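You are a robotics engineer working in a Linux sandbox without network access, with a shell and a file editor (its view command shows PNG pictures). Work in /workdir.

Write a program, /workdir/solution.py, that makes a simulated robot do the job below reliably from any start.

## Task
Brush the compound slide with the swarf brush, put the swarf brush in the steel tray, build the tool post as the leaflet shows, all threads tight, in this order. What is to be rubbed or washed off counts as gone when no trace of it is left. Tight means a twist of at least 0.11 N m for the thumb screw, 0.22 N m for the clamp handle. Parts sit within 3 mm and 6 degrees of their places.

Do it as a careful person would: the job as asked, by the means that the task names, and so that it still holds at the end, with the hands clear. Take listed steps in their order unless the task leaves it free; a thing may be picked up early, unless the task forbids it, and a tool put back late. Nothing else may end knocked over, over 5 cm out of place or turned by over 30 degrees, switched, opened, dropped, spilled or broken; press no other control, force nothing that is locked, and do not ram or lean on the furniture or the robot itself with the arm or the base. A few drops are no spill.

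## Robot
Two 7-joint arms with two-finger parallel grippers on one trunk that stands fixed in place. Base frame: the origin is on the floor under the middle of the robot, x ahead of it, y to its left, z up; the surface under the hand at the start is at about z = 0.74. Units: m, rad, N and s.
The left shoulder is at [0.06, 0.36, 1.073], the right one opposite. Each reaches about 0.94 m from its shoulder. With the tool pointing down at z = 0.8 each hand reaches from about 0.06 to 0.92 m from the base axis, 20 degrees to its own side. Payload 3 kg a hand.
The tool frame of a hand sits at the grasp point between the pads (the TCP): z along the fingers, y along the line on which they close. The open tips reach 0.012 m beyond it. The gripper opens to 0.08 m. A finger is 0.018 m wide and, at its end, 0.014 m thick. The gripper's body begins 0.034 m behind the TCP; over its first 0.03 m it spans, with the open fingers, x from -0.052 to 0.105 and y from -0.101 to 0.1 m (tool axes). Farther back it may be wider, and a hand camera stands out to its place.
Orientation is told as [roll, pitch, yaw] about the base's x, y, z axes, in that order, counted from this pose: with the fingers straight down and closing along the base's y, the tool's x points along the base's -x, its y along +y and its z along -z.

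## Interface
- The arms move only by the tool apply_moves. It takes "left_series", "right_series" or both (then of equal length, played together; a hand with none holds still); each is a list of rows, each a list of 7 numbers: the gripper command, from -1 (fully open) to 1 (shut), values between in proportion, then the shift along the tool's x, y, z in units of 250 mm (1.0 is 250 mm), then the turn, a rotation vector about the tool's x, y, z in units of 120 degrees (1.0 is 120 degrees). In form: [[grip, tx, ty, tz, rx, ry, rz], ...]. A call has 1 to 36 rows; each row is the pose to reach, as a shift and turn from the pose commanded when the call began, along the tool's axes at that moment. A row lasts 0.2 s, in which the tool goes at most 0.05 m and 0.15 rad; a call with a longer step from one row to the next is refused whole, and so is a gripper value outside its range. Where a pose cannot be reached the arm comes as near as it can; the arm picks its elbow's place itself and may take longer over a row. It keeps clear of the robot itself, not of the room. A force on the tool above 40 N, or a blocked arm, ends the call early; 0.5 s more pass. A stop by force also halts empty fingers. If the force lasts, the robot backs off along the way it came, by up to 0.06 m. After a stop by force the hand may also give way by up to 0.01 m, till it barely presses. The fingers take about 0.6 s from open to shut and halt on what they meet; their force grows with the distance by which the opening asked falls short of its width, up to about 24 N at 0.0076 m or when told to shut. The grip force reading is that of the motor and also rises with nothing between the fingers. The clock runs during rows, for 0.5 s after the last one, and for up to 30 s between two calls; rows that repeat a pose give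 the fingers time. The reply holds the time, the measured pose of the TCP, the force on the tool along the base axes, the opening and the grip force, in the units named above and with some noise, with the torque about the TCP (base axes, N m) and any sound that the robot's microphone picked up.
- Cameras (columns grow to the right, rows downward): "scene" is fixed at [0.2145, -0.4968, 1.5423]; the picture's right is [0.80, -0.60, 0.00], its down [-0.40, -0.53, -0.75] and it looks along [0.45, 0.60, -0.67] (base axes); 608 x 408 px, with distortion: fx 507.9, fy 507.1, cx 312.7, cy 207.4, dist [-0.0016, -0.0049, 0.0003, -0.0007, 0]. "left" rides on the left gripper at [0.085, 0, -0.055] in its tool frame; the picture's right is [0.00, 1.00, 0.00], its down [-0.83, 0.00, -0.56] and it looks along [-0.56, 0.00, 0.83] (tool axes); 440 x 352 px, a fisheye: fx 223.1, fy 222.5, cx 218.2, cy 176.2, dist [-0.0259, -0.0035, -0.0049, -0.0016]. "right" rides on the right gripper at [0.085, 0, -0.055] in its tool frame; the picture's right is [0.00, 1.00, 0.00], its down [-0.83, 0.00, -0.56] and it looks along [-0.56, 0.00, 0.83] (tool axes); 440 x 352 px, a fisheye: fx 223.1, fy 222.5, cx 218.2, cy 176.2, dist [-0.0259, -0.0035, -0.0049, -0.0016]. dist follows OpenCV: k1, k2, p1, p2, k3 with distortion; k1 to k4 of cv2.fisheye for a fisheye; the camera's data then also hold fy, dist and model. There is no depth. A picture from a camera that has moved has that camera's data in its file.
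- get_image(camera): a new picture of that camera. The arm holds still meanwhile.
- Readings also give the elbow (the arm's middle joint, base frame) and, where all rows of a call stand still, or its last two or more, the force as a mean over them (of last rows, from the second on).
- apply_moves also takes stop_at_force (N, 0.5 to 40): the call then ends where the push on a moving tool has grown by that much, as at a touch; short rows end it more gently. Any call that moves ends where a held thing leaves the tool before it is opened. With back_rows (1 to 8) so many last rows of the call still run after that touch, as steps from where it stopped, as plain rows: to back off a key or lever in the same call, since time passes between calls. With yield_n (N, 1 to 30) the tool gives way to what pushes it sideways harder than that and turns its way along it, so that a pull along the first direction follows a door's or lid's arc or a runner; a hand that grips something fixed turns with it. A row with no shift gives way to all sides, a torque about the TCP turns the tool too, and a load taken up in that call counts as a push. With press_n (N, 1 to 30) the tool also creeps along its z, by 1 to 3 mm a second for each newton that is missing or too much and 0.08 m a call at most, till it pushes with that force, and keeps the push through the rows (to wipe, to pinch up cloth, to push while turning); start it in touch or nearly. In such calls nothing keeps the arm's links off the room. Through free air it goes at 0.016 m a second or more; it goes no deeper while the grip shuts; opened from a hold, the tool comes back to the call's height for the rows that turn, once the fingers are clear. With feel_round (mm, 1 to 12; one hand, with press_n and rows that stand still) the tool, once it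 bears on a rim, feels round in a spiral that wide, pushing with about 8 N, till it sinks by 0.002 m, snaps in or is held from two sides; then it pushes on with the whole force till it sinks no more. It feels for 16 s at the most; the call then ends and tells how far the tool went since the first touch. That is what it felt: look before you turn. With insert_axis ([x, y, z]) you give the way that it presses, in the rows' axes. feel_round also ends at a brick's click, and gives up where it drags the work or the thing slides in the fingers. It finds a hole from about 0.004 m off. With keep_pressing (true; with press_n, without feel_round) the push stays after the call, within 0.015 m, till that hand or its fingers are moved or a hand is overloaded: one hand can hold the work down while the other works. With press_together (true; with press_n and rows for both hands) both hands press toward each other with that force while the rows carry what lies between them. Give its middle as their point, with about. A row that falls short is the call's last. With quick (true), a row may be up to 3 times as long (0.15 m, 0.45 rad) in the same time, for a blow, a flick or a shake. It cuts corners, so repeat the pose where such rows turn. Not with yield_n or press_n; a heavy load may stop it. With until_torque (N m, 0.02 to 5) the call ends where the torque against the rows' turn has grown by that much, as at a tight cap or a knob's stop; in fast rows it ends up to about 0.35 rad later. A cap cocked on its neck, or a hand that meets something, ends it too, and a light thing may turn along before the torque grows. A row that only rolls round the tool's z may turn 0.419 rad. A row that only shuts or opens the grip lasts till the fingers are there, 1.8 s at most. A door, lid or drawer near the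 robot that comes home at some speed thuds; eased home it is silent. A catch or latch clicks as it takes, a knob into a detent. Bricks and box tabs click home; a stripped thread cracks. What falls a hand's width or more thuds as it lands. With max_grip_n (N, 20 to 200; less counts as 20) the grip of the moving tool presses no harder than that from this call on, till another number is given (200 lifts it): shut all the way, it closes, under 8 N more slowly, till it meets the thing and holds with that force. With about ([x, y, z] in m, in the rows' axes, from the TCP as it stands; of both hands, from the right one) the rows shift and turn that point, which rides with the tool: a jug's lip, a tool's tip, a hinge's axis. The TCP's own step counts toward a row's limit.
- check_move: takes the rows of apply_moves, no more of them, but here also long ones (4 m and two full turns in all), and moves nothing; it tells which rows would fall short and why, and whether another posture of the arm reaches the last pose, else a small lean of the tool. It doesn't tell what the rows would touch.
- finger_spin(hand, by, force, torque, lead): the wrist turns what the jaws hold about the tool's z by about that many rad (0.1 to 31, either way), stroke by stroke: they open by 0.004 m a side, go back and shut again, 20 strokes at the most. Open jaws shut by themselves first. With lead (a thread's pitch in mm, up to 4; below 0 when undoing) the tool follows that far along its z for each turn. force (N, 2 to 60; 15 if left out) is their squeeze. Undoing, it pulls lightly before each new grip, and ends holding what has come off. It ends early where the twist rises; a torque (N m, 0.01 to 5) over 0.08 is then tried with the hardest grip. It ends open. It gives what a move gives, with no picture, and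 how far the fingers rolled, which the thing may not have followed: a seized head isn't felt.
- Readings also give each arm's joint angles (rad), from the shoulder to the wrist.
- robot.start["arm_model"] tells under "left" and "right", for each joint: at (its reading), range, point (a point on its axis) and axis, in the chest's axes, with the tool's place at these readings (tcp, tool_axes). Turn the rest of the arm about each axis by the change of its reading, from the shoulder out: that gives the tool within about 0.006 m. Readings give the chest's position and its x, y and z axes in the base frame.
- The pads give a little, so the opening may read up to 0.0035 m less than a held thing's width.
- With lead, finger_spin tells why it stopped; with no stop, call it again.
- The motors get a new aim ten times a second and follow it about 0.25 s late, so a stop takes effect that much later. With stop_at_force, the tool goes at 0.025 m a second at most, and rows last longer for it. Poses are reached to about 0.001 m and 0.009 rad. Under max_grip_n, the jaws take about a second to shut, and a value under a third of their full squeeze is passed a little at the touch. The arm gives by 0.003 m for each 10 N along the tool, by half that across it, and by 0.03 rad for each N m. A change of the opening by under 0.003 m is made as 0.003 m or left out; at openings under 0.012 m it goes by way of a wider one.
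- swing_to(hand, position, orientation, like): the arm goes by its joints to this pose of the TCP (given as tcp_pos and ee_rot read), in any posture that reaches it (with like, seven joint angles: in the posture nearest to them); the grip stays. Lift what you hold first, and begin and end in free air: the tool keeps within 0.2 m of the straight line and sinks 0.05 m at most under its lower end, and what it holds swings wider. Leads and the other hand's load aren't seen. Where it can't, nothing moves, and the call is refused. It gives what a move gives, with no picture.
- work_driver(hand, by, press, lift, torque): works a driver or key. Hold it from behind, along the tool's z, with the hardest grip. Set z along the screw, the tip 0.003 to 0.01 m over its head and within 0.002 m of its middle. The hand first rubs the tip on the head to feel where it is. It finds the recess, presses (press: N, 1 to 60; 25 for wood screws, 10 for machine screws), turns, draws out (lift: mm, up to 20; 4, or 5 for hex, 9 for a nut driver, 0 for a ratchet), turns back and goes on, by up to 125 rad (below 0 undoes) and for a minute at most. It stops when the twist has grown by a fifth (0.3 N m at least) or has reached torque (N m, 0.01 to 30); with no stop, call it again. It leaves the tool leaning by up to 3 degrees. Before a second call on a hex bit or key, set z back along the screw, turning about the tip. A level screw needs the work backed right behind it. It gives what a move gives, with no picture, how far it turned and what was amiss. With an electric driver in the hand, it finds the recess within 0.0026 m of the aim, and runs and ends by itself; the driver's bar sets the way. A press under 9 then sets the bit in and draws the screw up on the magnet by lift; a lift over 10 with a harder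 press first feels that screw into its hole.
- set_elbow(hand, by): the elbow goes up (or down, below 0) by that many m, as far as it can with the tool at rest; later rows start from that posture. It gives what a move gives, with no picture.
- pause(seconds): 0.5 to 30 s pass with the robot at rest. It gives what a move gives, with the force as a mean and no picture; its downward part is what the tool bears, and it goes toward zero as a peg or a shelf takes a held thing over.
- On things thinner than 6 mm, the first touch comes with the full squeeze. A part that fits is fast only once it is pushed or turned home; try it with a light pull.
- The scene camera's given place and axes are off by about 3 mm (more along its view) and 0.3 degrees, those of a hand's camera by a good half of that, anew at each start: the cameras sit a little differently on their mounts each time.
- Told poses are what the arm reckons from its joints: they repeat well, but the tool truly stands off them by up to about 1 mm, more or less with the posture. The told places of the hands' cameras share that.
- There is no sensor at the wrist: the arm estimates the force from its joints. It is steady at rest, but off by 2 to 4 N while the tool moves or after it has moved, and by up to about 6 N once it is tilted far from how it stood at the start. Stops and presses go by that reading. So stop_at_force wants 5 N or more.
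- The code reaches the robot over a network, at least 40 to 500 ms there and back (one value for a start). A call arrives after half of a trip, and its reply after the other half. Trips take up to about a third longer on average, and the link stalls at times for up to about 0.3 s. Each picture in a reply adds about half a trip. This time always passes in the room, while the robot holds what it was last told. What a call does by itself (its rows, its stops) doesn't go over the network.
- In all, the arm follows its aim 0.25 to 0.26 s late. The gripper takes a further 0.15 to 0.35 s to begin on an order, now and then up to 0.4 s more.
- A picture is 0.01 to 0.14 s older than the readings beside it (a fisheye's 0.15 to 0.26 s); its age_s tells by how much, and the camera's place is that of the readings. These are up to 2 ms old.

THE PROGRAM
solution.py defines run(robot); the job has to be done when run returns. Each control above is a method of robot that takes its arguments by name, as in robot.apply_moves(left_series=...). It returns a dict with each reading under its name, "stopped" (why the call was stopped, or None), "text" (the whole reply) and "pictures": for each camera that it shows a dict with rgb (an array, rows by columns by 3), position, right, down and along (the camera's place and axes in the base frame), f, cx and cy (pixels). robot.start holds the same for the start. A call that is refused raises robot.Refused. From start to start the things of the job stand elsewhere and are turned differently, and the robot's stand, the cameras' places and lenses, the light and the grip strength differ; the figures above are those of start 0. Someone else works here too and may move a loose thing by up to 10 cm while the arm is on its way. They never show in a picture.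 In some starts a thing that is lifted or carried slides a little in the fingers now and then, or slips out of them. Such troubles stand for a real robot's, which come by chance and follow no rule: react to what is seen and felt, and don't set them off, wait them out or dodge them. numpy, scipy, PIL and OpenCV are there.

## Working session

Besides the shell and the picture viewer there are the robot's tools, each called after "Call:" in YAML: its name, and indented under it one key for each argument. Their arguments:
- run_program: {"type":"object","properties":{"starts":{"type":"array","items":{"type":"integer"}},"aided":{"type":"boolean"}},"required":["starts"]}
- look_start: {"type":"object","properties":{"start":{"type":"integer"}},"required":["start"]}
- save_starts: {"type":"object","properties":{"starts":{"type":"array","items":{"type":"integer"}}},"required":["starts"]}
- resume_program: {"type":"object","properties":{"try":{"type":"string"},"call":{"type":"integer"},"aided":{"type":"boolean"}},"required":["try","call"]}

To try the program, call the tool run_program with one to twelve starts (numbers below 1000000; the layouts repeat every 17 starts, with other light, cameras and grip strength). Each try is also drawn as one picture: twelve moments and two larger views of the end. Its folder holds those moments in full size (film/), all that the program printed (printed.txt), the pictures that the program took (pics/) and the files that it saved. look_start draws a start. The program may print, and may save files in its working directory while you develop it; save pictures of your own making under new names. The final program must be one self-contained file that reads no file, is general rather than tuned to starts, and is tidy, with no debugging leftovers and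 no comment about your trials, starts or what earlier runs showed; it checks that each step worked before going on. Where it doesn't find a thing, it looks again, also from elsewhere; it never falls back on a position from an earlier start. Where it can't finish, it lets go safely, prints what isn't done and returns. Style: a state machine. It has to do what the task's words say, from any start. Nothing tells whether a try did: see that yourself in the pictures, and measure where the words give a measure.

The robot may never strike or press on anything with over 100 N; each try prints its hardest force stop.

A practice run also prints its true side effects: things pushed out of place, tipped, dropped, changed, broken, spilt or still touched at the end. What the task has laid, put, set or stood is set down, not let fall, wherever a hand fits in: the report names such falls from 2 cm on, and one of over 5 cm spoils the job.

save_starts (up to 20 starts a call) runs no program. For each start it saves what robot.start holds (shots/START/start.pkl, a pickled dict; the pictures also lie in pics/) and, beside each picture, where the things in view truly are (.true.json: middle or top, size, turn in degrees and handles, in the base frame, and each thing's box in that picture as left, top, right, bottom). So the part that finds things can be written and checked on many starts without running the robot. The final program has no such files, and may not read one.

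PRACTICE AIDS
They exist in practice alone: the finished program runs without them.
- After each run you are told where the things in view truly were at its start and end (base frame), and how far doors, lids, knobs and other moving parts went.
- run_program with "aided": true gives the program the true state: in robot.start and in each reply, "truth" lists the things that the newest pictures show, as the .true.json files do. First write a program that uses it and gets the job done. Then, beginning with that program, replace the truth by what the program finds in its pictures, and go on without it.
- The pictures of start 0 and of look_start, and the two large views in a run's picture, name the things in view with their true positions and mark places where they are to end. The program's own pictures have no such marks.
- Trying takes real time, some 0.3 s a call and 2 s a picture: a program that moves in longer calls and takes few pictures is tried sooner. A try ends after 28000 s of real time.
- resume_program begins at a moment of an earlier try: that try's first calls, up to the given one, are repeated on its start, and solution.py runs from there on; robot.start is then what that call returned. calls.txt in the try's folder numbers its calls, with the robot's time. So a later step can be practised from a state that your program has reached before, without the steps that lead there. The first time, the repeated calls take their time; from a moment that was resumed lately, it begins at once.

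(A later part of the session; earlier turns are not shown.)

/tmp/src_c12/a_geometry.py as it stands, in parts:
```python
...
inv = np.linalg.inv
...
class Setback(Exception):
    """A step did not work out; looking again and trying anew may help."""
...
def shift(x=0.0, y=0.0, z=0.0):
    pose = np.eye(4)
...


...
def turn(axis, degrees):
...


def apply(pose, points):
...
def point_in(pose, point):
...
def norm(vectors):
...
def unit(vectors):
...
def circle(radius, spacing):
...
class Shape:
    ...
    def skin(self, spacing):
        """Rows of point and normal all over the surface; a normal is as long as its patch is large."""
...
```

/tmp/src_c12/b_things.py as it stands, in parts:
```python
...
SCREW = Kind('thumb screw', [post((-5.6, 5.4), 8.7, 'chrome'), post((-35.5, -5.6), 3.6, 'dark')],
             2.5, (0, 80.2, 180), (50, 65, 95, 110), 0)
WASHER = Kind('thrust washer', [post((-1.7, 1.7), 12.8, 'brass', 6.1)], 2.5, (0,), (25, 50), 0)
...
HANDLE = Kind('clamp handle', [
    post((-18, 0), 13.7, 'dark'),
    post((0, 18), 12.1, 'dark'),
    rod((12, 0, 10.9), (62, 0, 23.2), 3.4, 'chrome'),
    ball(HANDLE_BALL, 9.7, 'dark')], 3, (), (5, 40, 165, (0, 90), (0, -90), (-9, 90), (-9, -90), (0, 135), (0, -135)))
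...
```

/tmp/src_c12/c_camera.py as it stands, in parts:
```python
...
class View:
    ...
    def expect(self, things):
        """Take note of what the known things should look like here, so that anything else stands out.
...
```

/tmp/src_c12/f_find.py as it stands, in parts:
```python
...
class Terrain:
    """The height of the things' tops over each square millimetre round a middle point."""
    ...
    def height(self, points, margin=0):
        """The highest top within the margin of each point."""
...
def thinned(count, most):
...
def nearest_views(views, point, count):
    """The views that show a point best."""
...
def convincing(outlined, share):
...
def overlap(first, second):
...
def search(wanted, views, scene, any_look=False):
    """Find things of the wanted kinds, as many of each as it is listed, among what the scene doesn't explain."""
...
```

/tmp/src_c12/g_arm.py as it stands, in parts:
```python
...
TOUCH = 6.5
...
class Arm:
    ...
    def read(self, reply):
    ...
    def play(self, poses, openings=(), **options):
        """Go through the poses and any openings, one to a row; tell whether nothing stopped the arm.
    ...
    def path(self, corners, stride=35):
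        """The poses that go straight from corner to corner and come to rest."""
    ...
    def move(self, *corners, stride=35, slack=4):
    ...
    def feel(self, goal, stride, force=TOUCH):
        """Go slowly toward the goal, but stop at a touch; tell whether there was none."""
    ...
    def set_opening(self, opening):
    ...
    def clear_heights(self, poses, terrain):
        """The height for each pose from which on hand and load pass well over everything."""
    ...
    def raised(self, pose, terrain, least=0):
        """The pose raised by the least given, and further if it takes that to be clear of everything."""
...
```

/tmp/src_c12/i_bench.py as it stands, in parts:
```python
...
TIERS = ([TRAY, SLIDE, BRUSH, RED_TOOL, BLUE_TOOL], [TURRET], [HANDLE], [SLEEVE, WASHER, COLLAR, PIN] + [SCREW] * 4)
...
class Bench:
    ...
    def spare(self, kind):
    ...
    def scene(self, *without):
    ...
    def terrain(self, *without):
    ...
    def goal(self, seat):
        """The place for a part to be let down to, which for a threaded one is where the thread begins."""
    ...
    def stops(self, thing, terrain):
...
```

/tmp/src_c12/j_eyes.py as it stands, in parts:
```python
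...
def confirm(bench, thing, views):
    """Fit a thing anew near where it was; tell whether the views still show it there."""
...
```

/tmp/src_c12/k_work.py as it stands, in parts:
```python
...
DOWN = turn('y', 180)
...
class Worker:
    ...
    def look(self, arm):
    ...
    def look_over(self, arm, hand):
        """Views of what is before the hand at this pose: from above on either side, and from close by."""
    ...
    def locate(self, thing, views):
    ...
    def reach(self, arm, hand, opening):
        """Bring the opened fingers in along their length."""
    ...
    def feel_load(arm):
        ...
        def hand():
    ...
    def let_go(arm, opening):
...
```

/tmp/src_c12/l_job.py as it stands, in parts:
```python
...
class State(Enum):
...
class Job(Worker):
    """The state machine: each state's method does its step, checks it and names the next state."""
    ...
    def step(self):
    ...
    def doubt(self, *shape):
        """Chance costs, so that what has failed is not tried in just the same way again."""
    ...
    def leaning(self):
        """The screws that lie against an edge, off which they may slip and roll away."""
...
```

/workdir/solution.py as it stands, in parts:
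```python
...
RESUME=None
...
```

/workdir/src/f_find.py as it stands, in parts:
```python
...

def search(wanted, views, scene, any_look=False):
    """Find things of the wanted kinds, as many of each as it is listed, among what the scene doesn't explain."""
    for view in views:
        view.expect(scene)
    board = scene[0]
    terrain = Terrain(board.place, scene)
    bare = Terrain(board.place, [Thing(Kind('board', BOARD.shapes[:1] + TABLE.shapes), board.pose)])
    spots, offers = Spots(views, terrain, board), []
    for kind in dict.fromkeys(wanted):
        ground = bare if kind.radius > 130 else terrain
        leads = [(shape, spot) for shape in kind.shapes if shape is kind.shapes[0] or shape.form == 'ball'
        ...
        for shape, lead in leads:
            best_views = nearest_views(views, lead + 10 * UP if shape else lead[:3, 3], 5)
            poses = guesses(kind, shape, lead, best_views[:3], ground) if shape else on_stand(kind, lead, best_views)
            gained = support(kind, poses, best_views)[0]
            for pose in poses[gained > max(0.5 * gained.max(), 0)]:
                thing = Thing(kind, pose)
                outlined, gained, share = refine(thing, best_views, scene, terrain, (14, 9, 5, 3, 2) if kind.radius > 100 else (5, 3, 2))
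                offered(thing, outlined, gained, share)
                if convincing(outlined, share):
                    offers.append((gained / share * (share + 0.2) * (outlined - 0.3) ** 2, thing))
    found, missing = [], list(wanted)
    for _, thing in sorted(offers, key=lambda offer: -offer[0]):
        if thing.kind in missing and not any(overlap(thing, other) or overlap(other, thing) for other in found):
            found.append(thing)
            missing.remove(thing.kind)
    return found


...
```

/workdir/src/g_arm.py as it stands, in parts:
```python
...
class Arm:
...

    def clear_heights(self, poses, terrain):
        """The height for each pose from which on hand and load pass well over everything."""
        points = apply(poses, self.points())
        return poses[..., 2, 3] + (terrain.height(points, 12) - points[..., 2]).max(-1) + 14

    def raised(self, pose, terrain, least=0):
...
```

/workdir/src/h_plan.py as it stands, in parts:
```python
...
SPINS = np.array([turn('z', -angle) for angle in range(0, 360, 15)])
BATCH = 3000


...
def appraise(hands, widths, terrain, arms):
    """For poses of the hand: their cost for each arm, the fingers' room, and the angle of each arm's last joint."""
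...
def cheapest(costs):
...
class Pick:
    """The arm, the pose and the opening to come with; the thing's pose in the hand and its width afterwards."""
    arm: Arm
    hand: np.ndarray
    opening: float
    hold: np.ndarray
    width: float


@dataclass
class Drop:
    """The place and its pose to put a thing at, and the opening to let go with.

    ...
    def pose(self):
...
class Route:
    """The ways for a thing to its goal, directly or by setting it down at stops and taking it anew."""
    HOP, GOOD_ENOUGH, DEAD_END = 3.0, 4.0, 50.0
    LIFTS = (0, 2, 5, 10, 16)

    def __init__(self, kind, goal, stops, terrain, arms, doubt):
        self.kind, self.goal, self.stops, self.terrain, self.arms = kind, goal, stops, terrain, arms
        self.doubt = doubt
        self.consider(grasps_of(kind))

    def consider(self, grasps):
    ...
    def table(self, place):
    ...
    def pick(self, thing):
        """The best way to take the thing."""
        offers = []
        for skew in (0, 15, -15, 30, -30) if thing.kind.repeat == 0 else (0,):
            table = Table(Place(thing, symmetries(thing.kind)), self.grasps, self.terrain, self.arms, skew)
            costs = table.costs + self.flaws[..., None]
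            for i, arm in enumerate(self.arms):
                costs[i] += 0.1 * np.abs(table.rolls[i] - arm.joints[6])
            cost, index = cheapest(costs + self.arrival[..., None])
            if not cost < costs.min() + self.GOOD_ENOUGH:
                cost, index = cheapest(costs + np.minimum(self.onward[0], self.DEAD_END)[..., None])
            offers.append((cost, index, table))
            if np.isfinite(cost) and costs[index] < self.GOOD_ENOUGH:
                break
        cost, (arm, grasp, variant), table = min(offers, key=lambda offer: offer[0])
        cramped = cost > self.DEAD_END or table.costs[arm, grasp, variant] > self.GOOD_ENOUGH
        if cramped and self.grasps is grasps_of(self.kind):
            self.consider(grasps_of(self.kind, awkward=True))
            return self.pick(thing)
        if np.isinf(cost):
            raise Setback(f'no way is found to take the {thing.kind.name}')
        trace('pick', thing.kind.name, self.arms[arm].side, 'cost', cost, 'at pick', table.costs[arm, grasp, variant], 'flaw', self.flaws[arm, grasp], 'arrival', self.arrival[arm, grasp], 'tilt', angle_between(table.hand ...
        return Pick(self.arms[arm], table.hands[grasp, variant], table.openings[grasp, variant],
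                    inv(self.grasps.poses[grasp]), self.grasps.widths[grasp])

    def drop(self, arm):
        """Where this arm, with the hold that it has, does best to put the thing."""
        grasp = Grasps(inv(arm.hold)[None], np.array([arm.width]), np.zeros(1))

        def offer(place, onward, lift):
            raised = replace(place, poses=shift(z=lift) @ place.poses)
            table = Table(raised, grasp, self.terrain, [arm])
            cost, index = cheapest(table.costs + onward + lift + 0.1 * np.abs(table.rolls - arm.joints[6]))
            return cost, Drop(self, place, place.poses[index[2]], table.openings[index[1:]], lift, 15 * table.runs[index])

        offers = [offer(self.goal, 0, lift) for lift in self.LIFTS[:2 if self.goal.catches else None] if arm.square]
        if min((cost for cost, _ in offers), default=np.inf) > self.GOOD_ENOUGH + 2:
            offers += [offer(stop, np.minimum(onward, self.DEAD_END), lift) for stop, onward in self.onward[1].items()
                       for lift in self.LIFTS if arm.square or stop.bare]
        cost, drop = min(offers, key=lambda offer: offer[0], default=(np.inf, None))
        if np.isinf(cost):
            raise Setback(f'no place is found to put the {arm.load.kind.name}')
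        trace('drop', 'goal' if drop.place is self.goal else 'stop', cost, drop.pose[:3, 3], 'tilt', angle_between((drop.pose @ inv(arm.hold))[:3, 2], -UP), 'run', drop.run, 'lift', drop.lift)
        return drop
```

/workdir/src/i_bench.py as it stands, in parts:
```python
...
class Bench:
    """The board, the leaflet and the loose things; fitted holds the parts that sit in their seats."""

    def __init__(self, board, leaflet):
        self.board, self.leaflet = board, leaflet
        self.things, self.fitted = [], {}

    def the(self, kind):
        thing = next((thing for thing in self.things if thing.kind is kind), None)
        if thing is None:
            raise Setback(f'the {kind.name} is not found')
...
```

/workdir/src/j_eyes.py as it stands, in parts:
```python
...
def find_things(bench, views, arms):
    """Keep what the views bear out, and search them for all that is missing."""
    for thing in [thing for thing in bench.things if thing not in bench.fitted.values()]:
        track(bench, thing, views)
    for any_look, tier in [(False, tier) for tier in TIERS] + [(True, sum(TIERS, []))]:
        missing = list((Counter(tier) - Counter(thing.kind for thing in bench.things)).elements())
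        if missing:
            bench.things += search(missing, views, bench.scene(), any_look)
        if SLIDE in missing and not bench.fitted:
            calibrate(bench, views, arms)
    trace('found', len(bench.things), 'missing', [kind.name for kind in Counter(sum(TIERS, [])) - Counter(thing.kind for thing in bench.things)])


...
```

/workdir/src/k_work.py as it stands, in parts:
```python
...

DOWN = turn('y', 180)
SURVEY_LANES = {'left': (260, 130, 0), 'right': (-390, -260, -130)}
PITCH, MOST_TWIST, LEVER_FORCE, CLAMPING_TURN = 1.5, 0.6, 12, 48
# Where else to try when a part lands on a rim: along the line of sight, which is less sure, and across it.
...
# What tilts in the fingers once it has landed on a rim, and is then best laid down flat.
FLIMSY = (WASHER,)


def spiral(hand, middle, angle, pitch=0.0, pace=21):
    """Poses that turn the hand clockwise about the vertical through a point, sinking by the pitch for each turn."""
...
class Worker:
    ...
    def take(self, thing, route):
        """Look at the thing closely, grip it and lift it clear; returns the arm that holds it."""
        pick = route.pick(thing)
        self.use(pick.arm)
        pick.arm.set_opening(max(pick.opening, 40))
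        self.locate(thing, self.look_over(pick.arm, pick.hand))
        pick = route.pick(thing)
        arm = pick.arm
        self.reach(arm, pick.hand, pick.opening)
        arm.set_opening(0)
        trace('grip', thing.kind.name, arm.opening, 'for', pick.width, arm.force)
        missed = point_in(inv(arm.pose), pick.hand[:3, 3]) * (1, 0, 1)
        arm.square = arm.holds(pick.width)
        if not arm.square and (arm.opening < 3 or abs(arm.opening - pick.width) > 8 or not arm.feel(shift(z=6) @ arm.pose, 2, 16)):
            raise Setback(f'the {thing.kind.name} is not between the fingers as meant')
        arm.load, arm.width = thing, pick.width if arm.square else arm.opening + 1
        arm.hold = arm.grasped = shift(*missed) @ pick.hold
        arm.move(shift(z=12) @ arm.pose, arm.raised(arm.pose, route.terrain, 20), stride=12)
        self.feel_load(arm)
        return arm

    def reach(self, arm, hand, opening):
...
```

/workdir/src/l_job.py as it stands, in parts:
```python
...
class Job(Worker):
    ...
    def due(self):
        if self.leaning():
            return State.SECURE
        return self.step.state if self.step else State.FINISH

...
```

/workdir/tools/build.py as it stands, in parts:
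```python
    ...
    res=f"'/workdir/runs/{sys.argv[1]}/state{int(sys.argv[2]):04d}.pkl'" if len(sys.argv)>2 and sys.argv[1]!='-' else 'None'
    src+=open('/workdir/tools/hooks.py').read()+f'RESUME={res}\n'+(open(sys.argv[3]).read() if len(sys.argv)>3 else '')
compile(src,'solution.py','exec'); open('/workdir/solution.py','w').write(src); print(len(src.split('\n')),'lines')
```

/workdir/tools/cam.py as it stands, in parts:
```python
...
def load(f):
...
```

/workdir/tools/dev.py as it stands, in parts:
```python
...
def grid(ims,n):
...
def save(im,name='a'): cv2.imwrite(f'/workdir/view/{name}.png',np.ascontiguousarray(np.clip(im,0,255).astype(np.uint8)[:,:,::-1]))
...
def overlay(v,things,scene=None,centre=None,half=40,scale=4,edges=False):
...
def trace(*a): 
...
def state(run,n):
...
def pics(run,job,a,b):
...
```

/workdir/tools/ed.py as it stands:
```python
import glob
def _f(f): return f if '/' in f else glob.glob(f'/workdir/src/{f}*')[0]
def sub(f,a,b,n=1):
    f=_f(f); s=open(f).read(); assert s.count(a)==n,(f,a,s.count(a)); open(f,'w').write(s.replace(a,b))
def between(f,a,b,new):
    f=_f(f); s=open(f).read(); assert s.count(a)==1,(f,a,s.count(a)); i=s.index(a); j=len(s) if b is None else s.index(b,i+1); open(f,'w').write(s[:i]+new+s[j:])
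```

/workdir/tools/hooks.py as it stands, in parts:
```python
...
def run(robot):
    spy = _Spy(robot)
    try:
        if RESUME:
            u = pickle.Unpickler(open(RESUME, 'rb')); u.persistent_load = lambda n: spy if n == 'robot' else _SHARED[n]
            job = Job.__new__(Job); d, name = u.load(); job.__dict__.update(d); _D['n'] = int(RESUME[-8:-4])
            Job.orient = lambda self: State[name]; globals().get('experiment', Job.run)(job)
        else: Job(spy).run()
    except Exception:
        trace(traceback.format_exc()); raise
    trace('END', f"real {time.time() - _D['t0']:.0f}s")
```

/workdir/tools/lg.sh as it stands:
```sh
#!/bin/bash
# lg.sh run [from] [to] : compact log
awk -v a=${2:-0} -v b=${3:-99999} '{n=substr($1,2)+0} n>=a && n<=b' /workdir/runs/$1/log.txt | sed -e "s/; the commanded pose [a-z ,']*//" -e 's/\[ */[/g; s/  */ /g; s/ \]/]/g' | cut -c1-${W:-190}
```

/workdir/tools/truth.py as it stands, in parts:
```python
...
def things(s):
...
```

```bash
cd /workdir; export OMP_NUM_THREADS=1 OPENBLAS_NUM_THREADS=1; cat > tools/drops.py <<'E'
"""where dropped things were last seen, and where they came to rest"""
import pickle,sys,re,glob,os,numpy as np
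N={'steel tray':'tray','blue turning tool':'blue tool','red turning tool':'red tool'}
for d in sorted(sum((glob.glob(f'/workdir/runs/{p}*') for p in sys.argv[1:]),[])):
    if not os.path.exists(d+'/log.txt') or not os.path.exists(d+'/views.pkl'): continue
    calls=[int(m) for m in re.findall(r'\[(\d+) \d+s\] SETBACK.*held thing left',open(d+'/log.txt').read())]
    if not calls: continue
    f=open(d+'/views.pkl','rb'); V=[]
    try:
        while f.peek(1): m=pickle.load(f); m.pop('rgb',0); V.append(m)
    except Exception: pass
    T=lambda m:[(N.get(x['name'],x['name']),np.array(x['centre'])*1000,x.get('tilt')) for x in m['truth'] if 'centre' in x]
    end=open(d+'/printed.txt').read().strip().split('\n')[-1][:30]
    for c in calls:
        a=[m for m in V if m['n']<=c]; b=[m for m in V if m['n']>c]
        if not a or not b: continue
        A=T(a[-1]); B=T(b[min(8,len(b)-1)])
        new=[x for x in B if not any(y[0]==x[0] and np.linalg.norm(x[1]-y[1])<2 for y in A)]
        old=[x for x in A if not any(y[0]==x[0] and np.linalg.norm(x[1]-y[1])<2 for y in B)]
        for x in new:
            o=[y for y in old if y[0]==x[0]]
            print(os.path.basename(d),c,x[0],'from',[(y[1].round().astype(int).tolist(),y[2]) for y in o],'held' if a[-1]['load'] else '','to',x[1].round().astype(int).tolist(),x[2],'|',end)
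        if not new: print(os.path.basename(d),c,'?|',end)
E
python3 tools/drops.py 02 03; du -sh runs; df -h /workdir | tail -1
```

```text
023_start1 274 tool post board from []  to [745, 115, 755] 0 | fit: the tool turret is no lon
027_start1 204 swarf brush from [([683, 28, 846], 30)] held to [660, 103, 779] 7 | Not done: brush the compound s
027_start1 204 green brush bristles from [([660, -57, 795], None)] held to [756, 75, 790] None | Not done: brush the compound s
027_start3 536 thrust washer from [] held to [660, -293, 764] 0 | Not done: fit a thumb screw; f
027_start3 536 thumb screw from [([723, 97, 776], 81)] held to [724, 97, 762] 80 | Not done: fit a thumb screw; f
031_start38 411 thumb screw from [([590, 120, 747], 80)]  to [596, 121, 747] 80 | The job is done.
031_start38 532 thumb screw from [([596, 121, 747], 80)]  to [710, 226, 762] 80 | The job is done.
031_start38 583 thumb screw from [([710, 226, 762], 80)]  to [712, 231, 762] 80 | The job is done.
031_start38 721 ?| The job is done.
032_start40 438 thumb screw from [([704, -80, 762], 80)]  to [715, -95, 762] 80 | Not done: fit the clamp handle
032_start40 869 clamp handle from [([801, -160, 778], 10)]  to [806, -168, 771] 113 | Not done: fit the clamp handle
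032_start40 1103 ?| Not done: fit the clamp handle
032_start47 85 ?| The job is done.
032_start47 194 ?| The job is done.
032_start49 367 blue tool from [([773, 107, 798], 0)]  to [775, 107, 798] 0 | The job is done.
032_start49 367 thumb screw from [([747, 107, 830], 0)]  to [749, 108, 825] 0 | The job is done.
032_start49 367 leaflet from []  to [1034, 140, 873] 0 | The job is done.
032_start49 953 spacing collar from [([711, -331, 747], 180)]  to [722, -240, 762] 180 | The job is done.
034_start37 458 thumb screw from [([876, -220, 762], 80)]  to [938, -254, 747] 80 | The job is done.
034_start57 540 thumb screw from [([558, 98, 747], 80)]  to [323, -744, 7] 80 | Not done: fit the thumb screw;
034_start57 540 leaflet from []  to [1015, 129, 873] 0 | Not done: fit the thumb screw;
034_start65 285 red tool from [([782, -85, 768], 0)]  to [779, -84, 768] 0 | The job is done.
034_start65 960 clamp handle from [([801, -160, 778], 10)]  to [810, -160, 770] 32 | The job is done.
036_start74 686 thumb screw from [([745, 253, 762], 80)]  to [744, 248, 762] 80 | Not done: fit the clamp handle
036_start74 1266 spacing collar from [([587, 55, 752], 90)]  to [592, 55, 753] 44 | Not done: fit the clamp handle
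036_start74 1320 spacing collar from [([592, 55, 753], 44)]  to [636, 114, 767] 90 | Not done: fit the clamp handle
036_start74 1397 clamp handle from [([848, 162, 891], 4)] held to [899, 156, 765] 133 | Not done: fit the clamp handle
037_start52 161 tool turret from [([776, 229, 776], 0)]  to [773, 229, 776] 0 | fit: the thumb screw is no lon
037_start52 161 thumb screw from []  to [650, -264, 761] 180 | fit: the thumb screw is no lon
037_start53 385 thumb screw from [([721, -189, 762], 80)]  to [721, -191, 762] 80 | The job is done.
037_start55 67 thumb screw from [([600, -103, 756], 51)]  to [880, -149, 7] 80 | Not done: fit the thumb screw;
037_start55 217 tool post board from []  to [745, 115, 755] 0 | Not done: fit the thumb screw;
037_start55 852 blue tool from [([777, 157, 798], 0)]  to [774, 157, 798] 0 | Not done: fit the thumb screw;
037_start55 852 thumb screw from [([751, 160, 825], 0), ([796, 155, 825], 0)]  to [749, 158, 825] 0 | Not done: fit the thumb screw;
037_start55 852 thumb screw from [([751, 160, 825], 0), ([796, 155, 825], 0)]  to [794, 156, 825] 0 | Not done: fit the thumb screw;
037_start56 495 thumb screw from [([660, 135, 776], 0)]  to [729, 141, 776] 22 | Not done: fit the thumb screw;
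037_start56 495 leaflet from []  to [1043, 161, 873] 0 | Not done: fit the thumb screw;
15G	runs
/dev/vda        252G   17G   65G  21% /
```

```bash
cd /workdir; export OMP_NUM_THREADS=1 OPENBLAS_NUM_THREADS=1; ls runs/037_start56/state* | tail -22 | xargs -n1 basename | tr '\n' ' '; ls runs/036_start74/state* | tail -20 | xargs -n1 basename | tr '\n' ' '; cat > /tmp/v1.py <<'E'
exec(open('/workdir/tools/dev.py').read())
ims=[]
for run,c0,c in (('037_start56',495,(729,141,776)),('036_start74',1397,(899,156,765))):
    ns=sorted(int(f[-8:-4]) for f in glob.glob(f'/workdir/runs/{run}/state*')); ns=[n for n in ns if n>c0]
    job=state(run,ns[1]); vs=pics(run,job,ns[0],ns[1]); sc=job.bench.scene()
    t=min(job.bench.spare(SCREW)+job.bench.spare(HANDLE),key=lambda t:norm(t.place-c)); print(ns[:2],t.pose, job.bench.leaflet.pose)
    for v in vs: v.expect(job.bench.scene(t))
    for v in nearest_views(vs,np.array(c,float),3): ims.append(overlay(v,[t],sc,c,80,2.5))
save(grid(ims,3))
E
python3 /tmp/v1.py
```

```text
state0695.pkl state0697.pkl state0730.pkl state0732.pkl state0765.pkl state0767.pkl state0798.pkl state0800.pkl state0831.pkl state0833.pkl state0866.pkl state0868.pkl state0901.pkl state0903.pkl state0934.pkl state0936.pkl state0969.pkl state0971.pkl state1002.pkl state1004.pkl state1039.pkl state1041.pkl state1320.pkl state1322.pkl state1352.pkl state1379.pkl state1397.pkl state1399.pkl state1435.pkl state1437.pkl state1468.pkl state1470.pkl state1501.pkl state1503.pkl state1536.pkl state1538.pkl state1571.pkl state1573.pkl state1604.pkl state1606.pkl state1639.pkl state1641.pkl [497, 527] [[  0.97  -0.22  -0.13 721.34]
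 [  0.2    0.97  -0.16 139.01]
 [  0.16   0.13   0.98 790.45]
 [  0.     0.     0.     1.  ]] [[  0.99   0.11   0.   945.21]
 [ -0.11   0.99  -0.   171.91]
 [ -0.     0.     1.   739.98]
 [  0.     0.     0.     1.  ]]
[1399, 1435] [[ -0.64   0.11   0.76 903.39]
 [  0.76  -0.03   0.65 120.86]
 [  0.09   0.99  -0.06 759.  ]
 [  0.     0.     0.     1.  ]] [[  1.     0.02  -0.   917.36]
 [ -0.02   1.     0.   131.18]
 [  0.    -0.     1.   739.99]
 [  0.     0.     0.     1.  ]]
```

View /workdir/view/a.png

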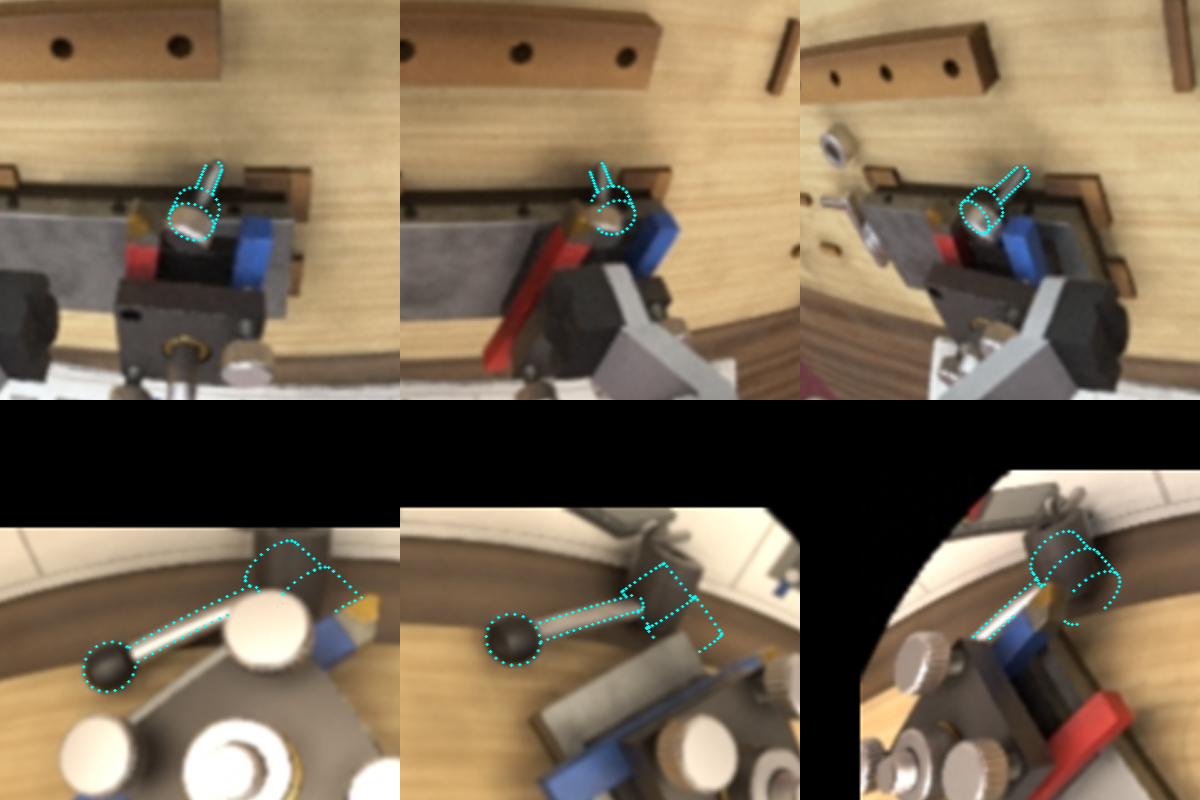

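```bash
cd /workdir; export OMP_NUM_THREADS=1 OPENBLAS_NUM_THREADS=1; sed -n 88,112p src/a*.py; cat tools/mc.py; cat tools/x_tight.py; cat tools/ex.py | head -30
```

```text
def ticks(half, spacing):
    """Evenly spread middles of the pieces of [-half, half]."""
    count = max(1, round(2 * half / spacing))
    return (np.arange(count) + 0.5) * 2 * half / count - half


def circle(radius, spacing):
    angles = ticks(np.pi, min(spacing / radius, 0.55))
    return np.stack([np.cos(angles), np.sin(angles), 0 * angles], 1)


# ---------------------------------------------------------------- shapes

@dataclass
class Shape:
    """A block, a rod along its z or a ball, with round holes (x, y, radius) through its z faces."""
    form: str
    pose: np.ndarray
    half: np.ndarray
    look: str
    holes: tuple = ()

    def moved(self, pose):
        return Shape(self.form, pose @ self.pose, self.half, self.look, self.holes)
"""Monte Carlo of dropped parts: can they be picked?"""
exec(open('/workdir/tools/dev.py').read())
TRACE=False
nod=lambda *s: np.zeros(s)
rng=np.random.default_rng(int(sys.argv[1])); t0=time.time()
while time.time()-t0<float(sys.argv[2]):
    L=int(rng.integers(17)); b,arms=bench_of(L); k=int(rng.integers(len(SEATS)))
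    b.the(BRUSH).pose=b.the(TRAY).pose@shift(z=11)
    for seat in SEATS[:k]:
        th=b.spare(seat.kind)[0]; b.fitted[seat]=th; th.pose=b.seat_pose(seat)
    seat=SEATS[k]; th=b.spare(seat.kind)[0]; T=b.terrain(th); a,z=th.place.copy(),b.seat_pose(seat)[:3,3]
    rests={PIN:(90,),SLEEVE:(90,),SCREW:(80.2,),HANDLE:LYING,COLLAR:(0,0,90),RED_TOOL:(0,(0,90),(0,180),(0,-90)),BLUE_TOOL:(0,(0,90),(0,180),(0,-90)),TURRET:(0,0,90,180)}.get(th.kind,(0,))
    for _ in range(200):
        rest=rests[rng.integers(len(rests))]
        p=a+(z-a)*rng.uniform()+rng.normal(0,25,3); P=shift(p[0],p[1],0)@turn('z',rng.uniform(0,360))@tilted(rest)
        pts=apply(P,th.kind.skin[0]); h=T.height(pts)
        if np.ptp(h)<0.5: break
    else: continue
    th.pose=shift(z=h.max()-pts[:,2].min())@P; s=''; p0=point_in(inv(b.board.pose),th.place).round().astype(int).tolist(); hd=heading(P); goal=b.goal(seat); t1=time.time()
    try:
        for hop in range(4):
            T=b.terrain(th); R=Route(th.kind,goal,b.stops(th,T),T,arms,nod)
            p=R.pick(th); arm,G,hand,w=p.arm,inv(p.hold),p.hand,p.width; arm.load=th; arm.hold=inv(G); arm.width=w; arm.square=True
            c=appraise(hand[None],np.array([w]),T,[arm])[0][0,0]; s+=f"{arm.side[0]}{angle_between(hand[:3,2],-UP):.0f}w{w:.0f}({c:.0f})"
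            d=R.drop(arm); th.pose=d.pose; arm.load=None
            s+=(f'^{d.lift}' if d.lift else '')+(' OK' if d.place is goal else '>S>' if d.place.catches else '>F>')
            if d.place is goal: break
    except Setback as e: s+=' FAIL '+str(e)[:8]
    print(f'L{L}',th.kind.name,rest,p0,f'{hd:.0f}',s,f'{time.time()-t1:.0f}s',flush=True)
def _ty(t):
    import re
    m = re.search(r'yaw \S+/(\S+)', _true(t)); return float(m[1]) if m and m[1] != 'None' else np.nan
_Y0 = {}
def _wrap(name):
    old = getattr(Job, name)
    def new(self):
        seat = self.step.seat; nxt = old(self)
        if seat.twist and _D['truth']:
            s, t = self.bench.fitted[seat], self.bench.the(seat.carrier); i = SEATS.index(seat) - 5; rel = _ty(s) - _ty(t)
            if name == 'fit': _Y0[i] = rel + 360 * self.turned[seat]
            trace('REL', i, name, 'past', (_Y0.get(i, np.nan) - rel + 180) % 360 - 180, 'carrier', _ty(t))
        return nxt
    setattr(Job, name, new)
for _n in ('fit', 'screw_in', 'tighten', 'run_down', 'clamp'): _wrap(_n)
from mv import *
def pick(A,p,R,w,name,up=0.13):
    p=np.array(p); A.go([A.p[0],A.p[1],max(A.p[2],0.9)]); A.go([p[0],p[1],0.9],R); A.go(p+[0,0,0.05],R); A.open_to(w); A.go(p,step=0.01,stop_at_force=8); A.hold(1); log('pick',name,A.st(),near(A,name)); A.go(p+[0,0,up],step=0.03)
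def near(A,name): return sorted(tru(A.last,name),key=lambda t:np.linalg.norm(np.array(t[0])-A.p))[:1]
def ins(A,p,R,h,name,w,F=10,feel=4,rel=True):
    p=np.array(p); A.go([p[0],p[1],max(A.p[2],p[2]+h+0.02)],R); A.go(p+[0,0,h+0.003],R,step=0.01); A.pic()
    r=A.go(p-[0,0,0.002],step=0.002,stop_at_force=5); log('touch',name,A.st(),near(A,name))
    if feel and A.p[2]>p[2]+0.0015: r=A.hold(1,3,press_n=F,feel_round=feel,insert_axis=[float(v) for v in A.R.T@[0,0,-1]]); log('feel',A.st(),near(A,name))
    if rel: A.open_to(w); log('open',A.st(),near(A,name)); A.go([A.p[0],A.p[1],0.9],step=0.02); A.pic()
def swing(A,p,R):
    r=A.robot.swing_to(hand=A.side,position=[float(v) for v in p],orientation=[float(v) for v in torpy(R)]); A.sync(r); log('swing',A.st(),r[A.side+'_joint angles'])
```

```bash
cd /workdir; export OMP_NUM_THREADS=1 OPENBLAS_NUM_THREADS=1; python3 - <<'E'
exec(open('tools/ed.py').read())
# drag
sub('k',"DOWN = turn('y', 180)\n","")
sub('h',"BATCH = 3000\n","DOWN = turn('y', 180)\nBATCH = 3000\n")
sub('h','''    """The arm, the pose and the opening to come with; the thing's pose in the hand and its width afterwards."""
    arm: Arm
    hand: np.ndarray
    opening: float
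    hold: np.ndarray
    width: float
''','''    """The arm, the pose and the opening to come with; the thing's pose in the hand and its width afterwards.

    With a drag the thing is not gripped, but drawn along by that shift under the shut fingertips.
    """
    arm: Arm
    hand: np.ndarray
    opening: float = 0.0
    hold: np.ndarray = None
    width: float = None
    drag: np.ndarray = None
''')
sub('h','''        if np.isinf(cost):
            raise Setback(f'no way is found to take the {thing.kind.name}')
''','''        if table.costs[arm, grasp, variant] > self.CORNERED - 9 * self.doubt() and (drag := self.drag(thing)):
            return drag
        if np.isinf(cost):
            raise Setback(f'no way is found to take the {thing.kind.name}')
''')
sub('h',"HOP, GOOD_ENOUGH, DEAD_END = 3.0, 4.0, 50.0","HOP, GOOD_ENOUGH, CORNERED, DEAD_END = 3.0, 4.0, 22.0, 50.0")
sub('h','''    def drop(self, arm):
''','''    def drag(self, thing):
        """The best way, if there is any, to draw a cornered thing toward where the board is bare."""
        points, upward = apply(thing.pose, thing.kind.skin[0]), unit(thing.kind.skin[1]) @ thing.pose[2, :3]
        tops = points[(upward > 0.65) & (points[:, 2] > Terrain(thing.place, [thing]).height(points, 3) - 2.5)]
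        tips = np.array([DOWN @ turn('y', slant) @ shift(9 * np.sign(slant), 0, -12.2) for slant in range(-45, 46, 15)])
        ways, around = 32 * circle(1, 0.4), np.vstack([radius * circle(1, 0.4) for radius in (6, 14, 25, 40)])
        level, offers = self.stops[-1].anchor.place[2], []
        for top in tops[thinned(len(tops), 30)]:
            hands = np.concatenate(shift(*top) @ SPINS[:, None] @ tips)
            crowding = np.abs(self.terrain.height(top + ways[:, None] + around) - level).clip(0, 30).mean(1) / 2
            crowding += 2 * self.doubt(len(ways)) + 0.15 * (tops[:, 2].max() - top[2])
            for way in np.argsort(crowding)[:4]:
                passing = np.concatenate([shift(*ways[way] * share) @ hands for share in (0, 0.5, 1)])
                costs = appraise(passing, np.full(len(passing), -4), self.terrain, self.arms)[0]
                cost, (arm, hand) = cheapest(costs.reshape(-1, 3, len(hands)).max(1) + crowding[way])
                offers.append((cost, Pick(self.arms[arm], shift(z=7) @ hands[hand], drag=ways[way])))
        cost, pick = min(offers, key=lambda offer: offer[0], default=(np.inf, None))
        trace('drag', cost, pick and (pick.arm.side, pick.hand[:3, 3].round(), pick.hand[:3, 2].round(2), pick.hand[:3, 1].round(2), pick.drag.round()))
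        return pick if np.isfinite(cost) else None

    def drop(self, arm):
''')
sub('k','''        self.reach(arm, pick.hand, pick.opening)
        arm.set_opening(0)
''','''        self.reach(arm, pick.hand, pick.opening)
        if pick.drag is not None:
            self.drag(arm, thing, pick.drag)
            raise Setback(f'the {thing.kind.name} had to be drawn into the open')
        arm.set_opening(0)
''')
sub('k','''        arm.move(shift(z=12) @ arm.pose, arm.raised(arm.pose, route.terrain, 20), stride=12)
        self.feel_load(arm)
        return arm
''','''        self.lift(arm, route.terrain)
        self.feel_load(arm)
        return arm

    def lift(self, arm, terrain):
        """Raise the load clear of everything; from near the table's edge it goes in over the board on its way up."""
        board, start = self.bench.board.pose, shift(z=12) @ arm.pose
        place = point_in(inv(board), arm.load.place)[:2]
        inward, shares = board[:3, :2] @ (place.clip(-INLAND, INLAND) - place), np.arange(0, 1, 0.1)
        needed = arm.clear_heights(np.array([shift(*inward * share) @ start for share in shares]), terrain, 4) - start[2, 3]
        end = arm.raised(shift(*inward) @ start, terrain, max(needed.max(), 8))
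        rise = ((needed - shares * (end - start)[2, 3]) / (1 - shares)).max()
        arm.move(shift(z=max(rise, 0)) @ start, end, stride=12, slack=20)

    def drag(self, arm, thing, way):
        """Press the shut fingertips lightly on a thing and draw it along."""
        arm.feel(shift(z=-12) @ arm.pose, 0.7)
        pressed = shift(z=-1.5) @ arm.pose
        arm.play([pressed] * 2 + between(pressed, shift(*way) @ pressed, 3), stop_at_force=3 * TOUCH)
        trace('dragged', arm.stopped, (arm.pose - pressed)[:3, 3], arm.force)
        thing.pose = shift(*way) @ thing.pose
        self.let_go(arm, 0)
''')
sub('k',"FLIMSY = (WASHER,)\n","FLIMSY = (WASHER,)\n# How far from the board's middle a thing that slips from the fingers is still safe from the table's edge.\nINLAND = np.array([95, 330])\n")
sub('g','''    def clear_heights(self, poses, terrain):
        """The height for each pose from which on hand and load pass well over everything."""
        points = apply(poses, self.points())
        return poses[..., 2, 3] + (terrain.height(points, 12) - points[..., 2]).max(-1) + 14
''','''    def clear_heights(self, poses, terrain, margin=12):
        """The height for each pose from which on hand and load pass over everything by more than the margin."""
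        points = apply(poses, self.points())
        return poses[..., 2, 3] + (terrain.height(points, margin) - points[..., 2]).max(-1) + margin + 2
''')
E
cat > /tmp/v2.py <<'E'
exec(open('/workdir/tools/dev.py').read())
for run,n,c in (('037_start56',527,(729,141,776)),('037_start56',730,(729,141,776)),('036_start74',1435,(899,156,765)),('036_start74',1536,(899,156,765))):
    job=state(run,n); b=job.bench; t0=time.time()
    t=min(job.bench.spare(SCREW)+job.bench.spare(HANDLE),key=lambda t:norm(t.place-c)); T=b.terrain(t); print(t.place,t.pose[:3,2])
    R=Route(t.kind,b.goal(job.step.seat),b.stops(t,T),T,job.arms,lambda *s: np.zeros(s))
    try: p=R.pick(t)
    except Setback as e: print(e)
    print(time.time()-t0)
E
python3 /tmp/v2.py
```

```text
[721.34 139.01 790.45] [-0.13 -0.16  0.98]
drag 1.84 ('left', array([717., 144., 819.]), array([ 0.5 ,  0.5 , -0.71]), array([ 0.71, -0.71,  0.  ]), array([-27.,  18.,   0.]))
26.110634326934814
[721.18 140.8  790.72] [-0.12 -0.09  0.99]
drag 1.58 ('left', array([716., 143., 818.]), array([ 0.35,  0.61, -0.71]), array([ 0.87, -0.5 ,  0.  ]), array([-27.,  18.,   0.]))
22.977704524993896
[903.39 120.86 759.  ] [ 0.76  0.65 -0.06]
drag 3.41 ('left', array([877., 197., 795.]), array([ 0.35, -0.61, -0.71]), array([-0.87, -0.5 ,  0.  ]), array([-27.,  18.,   0.]))
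67.28592014312744
[869.72 172.08 791.08] [ 0.13 -0.52  0.84]
drag 2.59 ('left', array([878., 174., 833.]), array([ 0.25,  0.07, -0.97]), array([-0.26,  0.97,  0.  ]), array([-18.,  27.,   0.]))
48.70190215110779
```

```bash
cd /workdir; export OMP_NUM_THREADS=1 OPENBLAS_NUM_THREADS=1; python3 - <<'E'
exec(open('tools/ed.py').read())
sub('f','''def search(wanted, views, scene, any_look=False):
    """Find things of the wanted kinds, as many of each as it is listed, among what the scene doesn't explain."""
''','''def search(wanted, views, scene, any_look=False, shunned=()):
    """Find things of the wanted kinds, as many of each as it is listed, among what the scene doesn't explain.

    Nothing is taken for a thing where another one of its kind is already, or is among the shunned ones.
    """
''')
sub('f','''                if convincing(outlined, share):
''','''                twins = [other for other in (*scene, *shunned) if other.kind is kind]
                if convincing(outlined, share) and not any(overlap(thing, twin) for twin in twins):
''')
sub('j','''    for any_look, tier in [(False, tier) for tier in TIERS] + [(True, sum(TIERS, []))]:
        missing = list((Counter(tier) - Counter(thing.kind for thing in bench.things)).elements())
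        if missing:
            bench.things += search(missing, views, bench.scene(), any_look)
''','''    searches = [(tier, False, bench.mirages) for tier in TIERS] + [(sum(TIERS, []), True, bench.mirages)]
    searches += [(sum(TIERS, []), any_look, ()) for any_look in (False, True) if bench.mirages]
    for tier, any_look, shunned in searches:
        missing = list((Counter(tier) - Counter(thing.kind for thing in bench.things)).elements())
        if missing:
            bench.things += search(missing, views, bench.scene(), any_look, shunned)
''')
sub('i','''    """The board, the leaflet and the loose things; fitted holds the parts that sit in their seats."""
''','''    """The board, the leaflet and the loose things.

    Fitted holds the parts that sit in their seats, and mirages what was not there on a closer look.
    """
''')
sub('i',"self.things, self.fitted = [], {}","self.things, self.fitted, self.mirages = [], {}, []")
sub('k','''        self.locate(thing, self.look_over(pick.arm, pick.hand))
''','''        if not confirm(self.bench, thing, self.look_over(pick.arm, pick.hand)):
            self.bench.things.remove(thing)
            self.bench.mirages.append(thing)
            raise Setback(f'the {thing.kind.name} is not where it was seen')
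''')
sub('l','''        if self.leaning():
            return State.SECURE''','''        if self.leaning() and len(self.secured) < 7:
            return State.SECURE''')
sub('tools/hooks.py',"_D['n'] = int(RESUME[-8:-4])","_D['n'] = int(RESUME[-8:-4]); vars(job.bench).setdefault('mirages', [])")
E
python3 tools/build.py 037_start56 527 tools/x_tight.py; grep -n "thing is\|spare(\|\.the(" src/[jkl]*.py | wc -l
```

```text
2619 lines
12
```

```bash
cd /workdir; cat > tools/x_stop.py <<'E'
Job.screw_in = Job.run_down = lambda self: State.DONE
E
python3 tools/build.py 037_start56 527 tools/x_stop.py
```

```text
2605 lines
```

Call:
resume_program:
  try: "037_start56"
  call: 527
  aided: true

```text
start 56: the program ran to its end; ended at 1422 s after 98 calls; force stops 0; side effects: none; picture: runs/038_start56/film.png
truly, at the start (base frame, m): swarf brush middle [0.66, 0.301, 0.768], turned -90.0 degrees; compound slide middle [0.77, 0.074, 0.803], turned -90.0 degrees; post tray top [0.745, 0.437, 0.759], turned -90.0 degrees; centre sleeve middle [0.874, 0.077, 0.776], turned -130.0 degrees; tool turret middle [0.851, 0.245, 0.776], turned -26.0 degrees; blue turning tool middle [0.783, 0.347, 0.768], turned -90.0 degrees; red turning tool middle [0.782, -0.085, 0.768], turned 90.0 degrees; thrust washer middle [0.66, -0.143, 0.764], turned -90.0 degrees; spacing collar middle [0.708, 0.011, 0.762], turned 6.0 degrees; thumb screw middle [0.597, 0.018, 0.755], turned 175.0 degrees; thumb screw middle [0.589, -0.182, 0.747], turned -146.0 degrees; thumb screw middle [0.717, -0.114, 0.762], turned -142.0 degrees; thumb screw middle [0.857, -0.302, 0.747], turned 58.0 degrees; clamp handle middle [0.8, -0.16, 0.781], turned 0.0 degrees; green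 brush bristles middle [0.66, 0.199, 0.769], turned to 0.6 degrees (shut 0.0, open 50.0); steel tray middle [0.745, 0.437, 0.764], turned -90.0 degrees
truly, at the end (base frame, m): swarf brush middle [0.715, 0.437, 0.766], turned 0.0 degrees; compound slide middle [0.771, 0.074, 0.803], turned -90.0 degrees; post tray top [0.745, 0.437, 0.759], turned -90.0 degrees; centre sleeve middle [0.771, 0.135, 0.802], turned -134.0 degrees; tool turret middle [0.771, 0.135, 0.802], turned -7.0 degrees; blue turning tool middle [0.777, 0.157, 0.798], turned -97.0 degrees; red turning tool middle [0.767, 0.112, 0.798], turned 80.0 degrees; thrust washer middle [0.66, -0.143, 0.764], turned -90.0 degrees; spacing collar middle [0.708, 0.011, 0.762], turned 6.0 degrees; thumb screw middle [0.729, 0.141, 0.776], turned -151.0 degrees; thumb screw middle [0.752, 0.16, 0.825], turned 125.0 degrees; thumb screw middle [0.791, 0.11, 0.825], turned -112.0 degrees; thumb screw middle [0.796, 0.155, 0.83], turned -89.0 degrees; tool post board middle [0.745, 0.115, 0.755], turned -90.0 degrees; leaflet middle [1.043, 0.161, 0.873], turned -96.0 degrees; green brush bristles middle [0.816, 0.436, 0.766], turned to 0.5 degrees (shut 0.0, open 50.0)
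truly, parts that move: green brush bristles turns from 0 (shut) to 50 (open) degrees: 0.6 at the start, -17.8 to 0.6 on the way, 0.5 at the end
secure: the thumb screw is not where it was seen
Not done: screw in the thumb screw; fit the thumb screw; tighten the thumb screw; align the tool turret; fit the thrust washer; fit the spacing collar; fit the clamp handle; screw down the clamp handle; pull tight the clamp handle; inspect the tool post
```

```bash
cd /workdir; W=200 tools/lg.sh 038_start56 | grep -e screw -e drag -e found -e ====| head -40; python3 tools/cat.py 1 $(ls runs/038_start56/v*confirm_screw* | head -1); cat tools/cat.py
```

```text
[527 0s] ==== ORIENT thumb screw real 1603s
[527 0s] ==== RECOVER thumb screw real 1603s
[529 1199s] ==== SURVEY thumb screw real 1606s
[562 1262s] confirm thumb screw 0.62 0.44 [0.16 0.33 -0. -0.11 0.05 -2.62]
[562 1262s] truth thumb screw err [0.4 0.1 0.] tilt 80/80 yaw 180/58.0 z 0.747 
[562 1262s] confirm thumb screw 0.56 0.22 [-0.39 2.35 0.16 -3.83 1.63 -0.41]
[562 1262s] truth thumb screw err [-6.5 1.8 -0.2] tilt 8/22 yaw 12/-151.0 z 0.776 
[562 1262s] found 15 missing []
[562 1262s] ==== SECURE thumb screw real 1661s
[562 1262s] drag 2.68 ('left', array([714., 140., 818.]), array([0.35, 0.61, -0.71]), array([0.87, -0.5 , 0.]), array([-27., 18., 0.]))
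[569 1302s] confirm thumb screw 0.36 -0.52 [-3.22 -2.04 -0.5 -0.88 -9.18 -2.72]
[569 1302s] truth thumb screw err [-7.3 -0.6 -0.3] tilt 16/22 yaw 10/-151.0 z 0.776 
[569 1302s] SETBACK the thumb screw is not where it was seen
[569 1302s] ==== RECOVER thumb screw real 1711s
[571 1306s] ==== SURVEY thumb screw real 1713s
[603 1367s] confirm thumb screw 0.61 0.45 [-0.35 -1.13 0. 0.17 -0.08 3.3]
[603 1367s] truth thumb screw err [0.4 -0.3 0.] tilt 80/80 yaw -178/58.0 z 0.747 
[603 1367s] found 15 missing []
[603 1367s] ==== SECURE thumb screw real 1768s
[603 1367s] ==== FIT thumb screw real 1768s
[603 1367s] pick thumb screw right cost 4.02 at pick 1.55 flaw 0.82 arrival 1.55 tilt 28.53 grasp [-7.09 0. 5.54] [0.79 0. -0.62] 18.0 31.1
[610 1389s] confirm thumb screw 0.76 0.7 [0.09 -0.02 0. -0.07 0.03 -1.26]
[610 1389s] truth thumb screw err [0.4 -0.6 0.] tilt 80/80 yaw -178/58.0 z 0.747 
[610 1389s] pick thumb screw right cost 4.0 at pick 1.59 flaw 0.82 arrival 1.55 tilt 28.54 grasp [-7.09 0. 5.54] [0.79 0. -0.62] 18.0 31.1
[615 1399s] grip thumb screw 16.8 for 18.0 [-0.6 3.2 2.2]
[618 1408s] hold thumb screw points 30 kept 0.44 slid 0.45 [-0.03 -0.14 -0.4] opening 16.8
[618 1408s] truth thumb screw err [-0.2 0.8 -0.3] tilt 0/1 yaw 39/-89.0 z 0.857 
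[621 1417s] hold thumb screw points 0 kept -0.0 slid 0.4 [-0.03 -0.03 -35.99] opening 16.8
[621 1417s] truth thumb screw err [0.5 0.6 -0.5] tilt 1/0 yaw 38/-89.0 z 0.83 
[625 1422s] seat thumb screw 0.65 0.01 [0.03 -0.05 -0.22 0.02 0.01 -0.]
[625 1422s] truth thumb screw err [0.3 -0.2 -0.5] tilt 0/0 yaw 83/-89.0 z 0.83 
[625 1422s] ==== SCREW_IN thumb screw real 1829s
"""cat.py ncol files... -> view/a.png"""
import sys,cv2,numpy as np
n=int(sys.argv[1]); ims=[cv2.imread(f) for f in sys.argv[2:]]
for im,f in zip(ims,sys.argv[2:]): cv2.putText(im,f.split('/')[-1][:-4],(2,12),0,0.42,(255,255,255),1)
W=n*320; rows=[[]]
for im in ims:
    if rows[-1] and sum(i.shape[1] for i in rows[-1])+im.shape[1]>W: rows.append([])
    rows[-1].append(im)
out=[]
for r in rows:
    h=max(i.shape[0] for i in r); x=np.hstack([np.pad(i,((0,h-i.shape[0]),(0,0),(0,0))) for i in r]); out.append(np.pad(x,((0,0),(0,max(W-x.shape[1],0)),(0,0)))[:,:W])
cv2.imwrite('/workdir/view/a.png',np.vstack(out))
```

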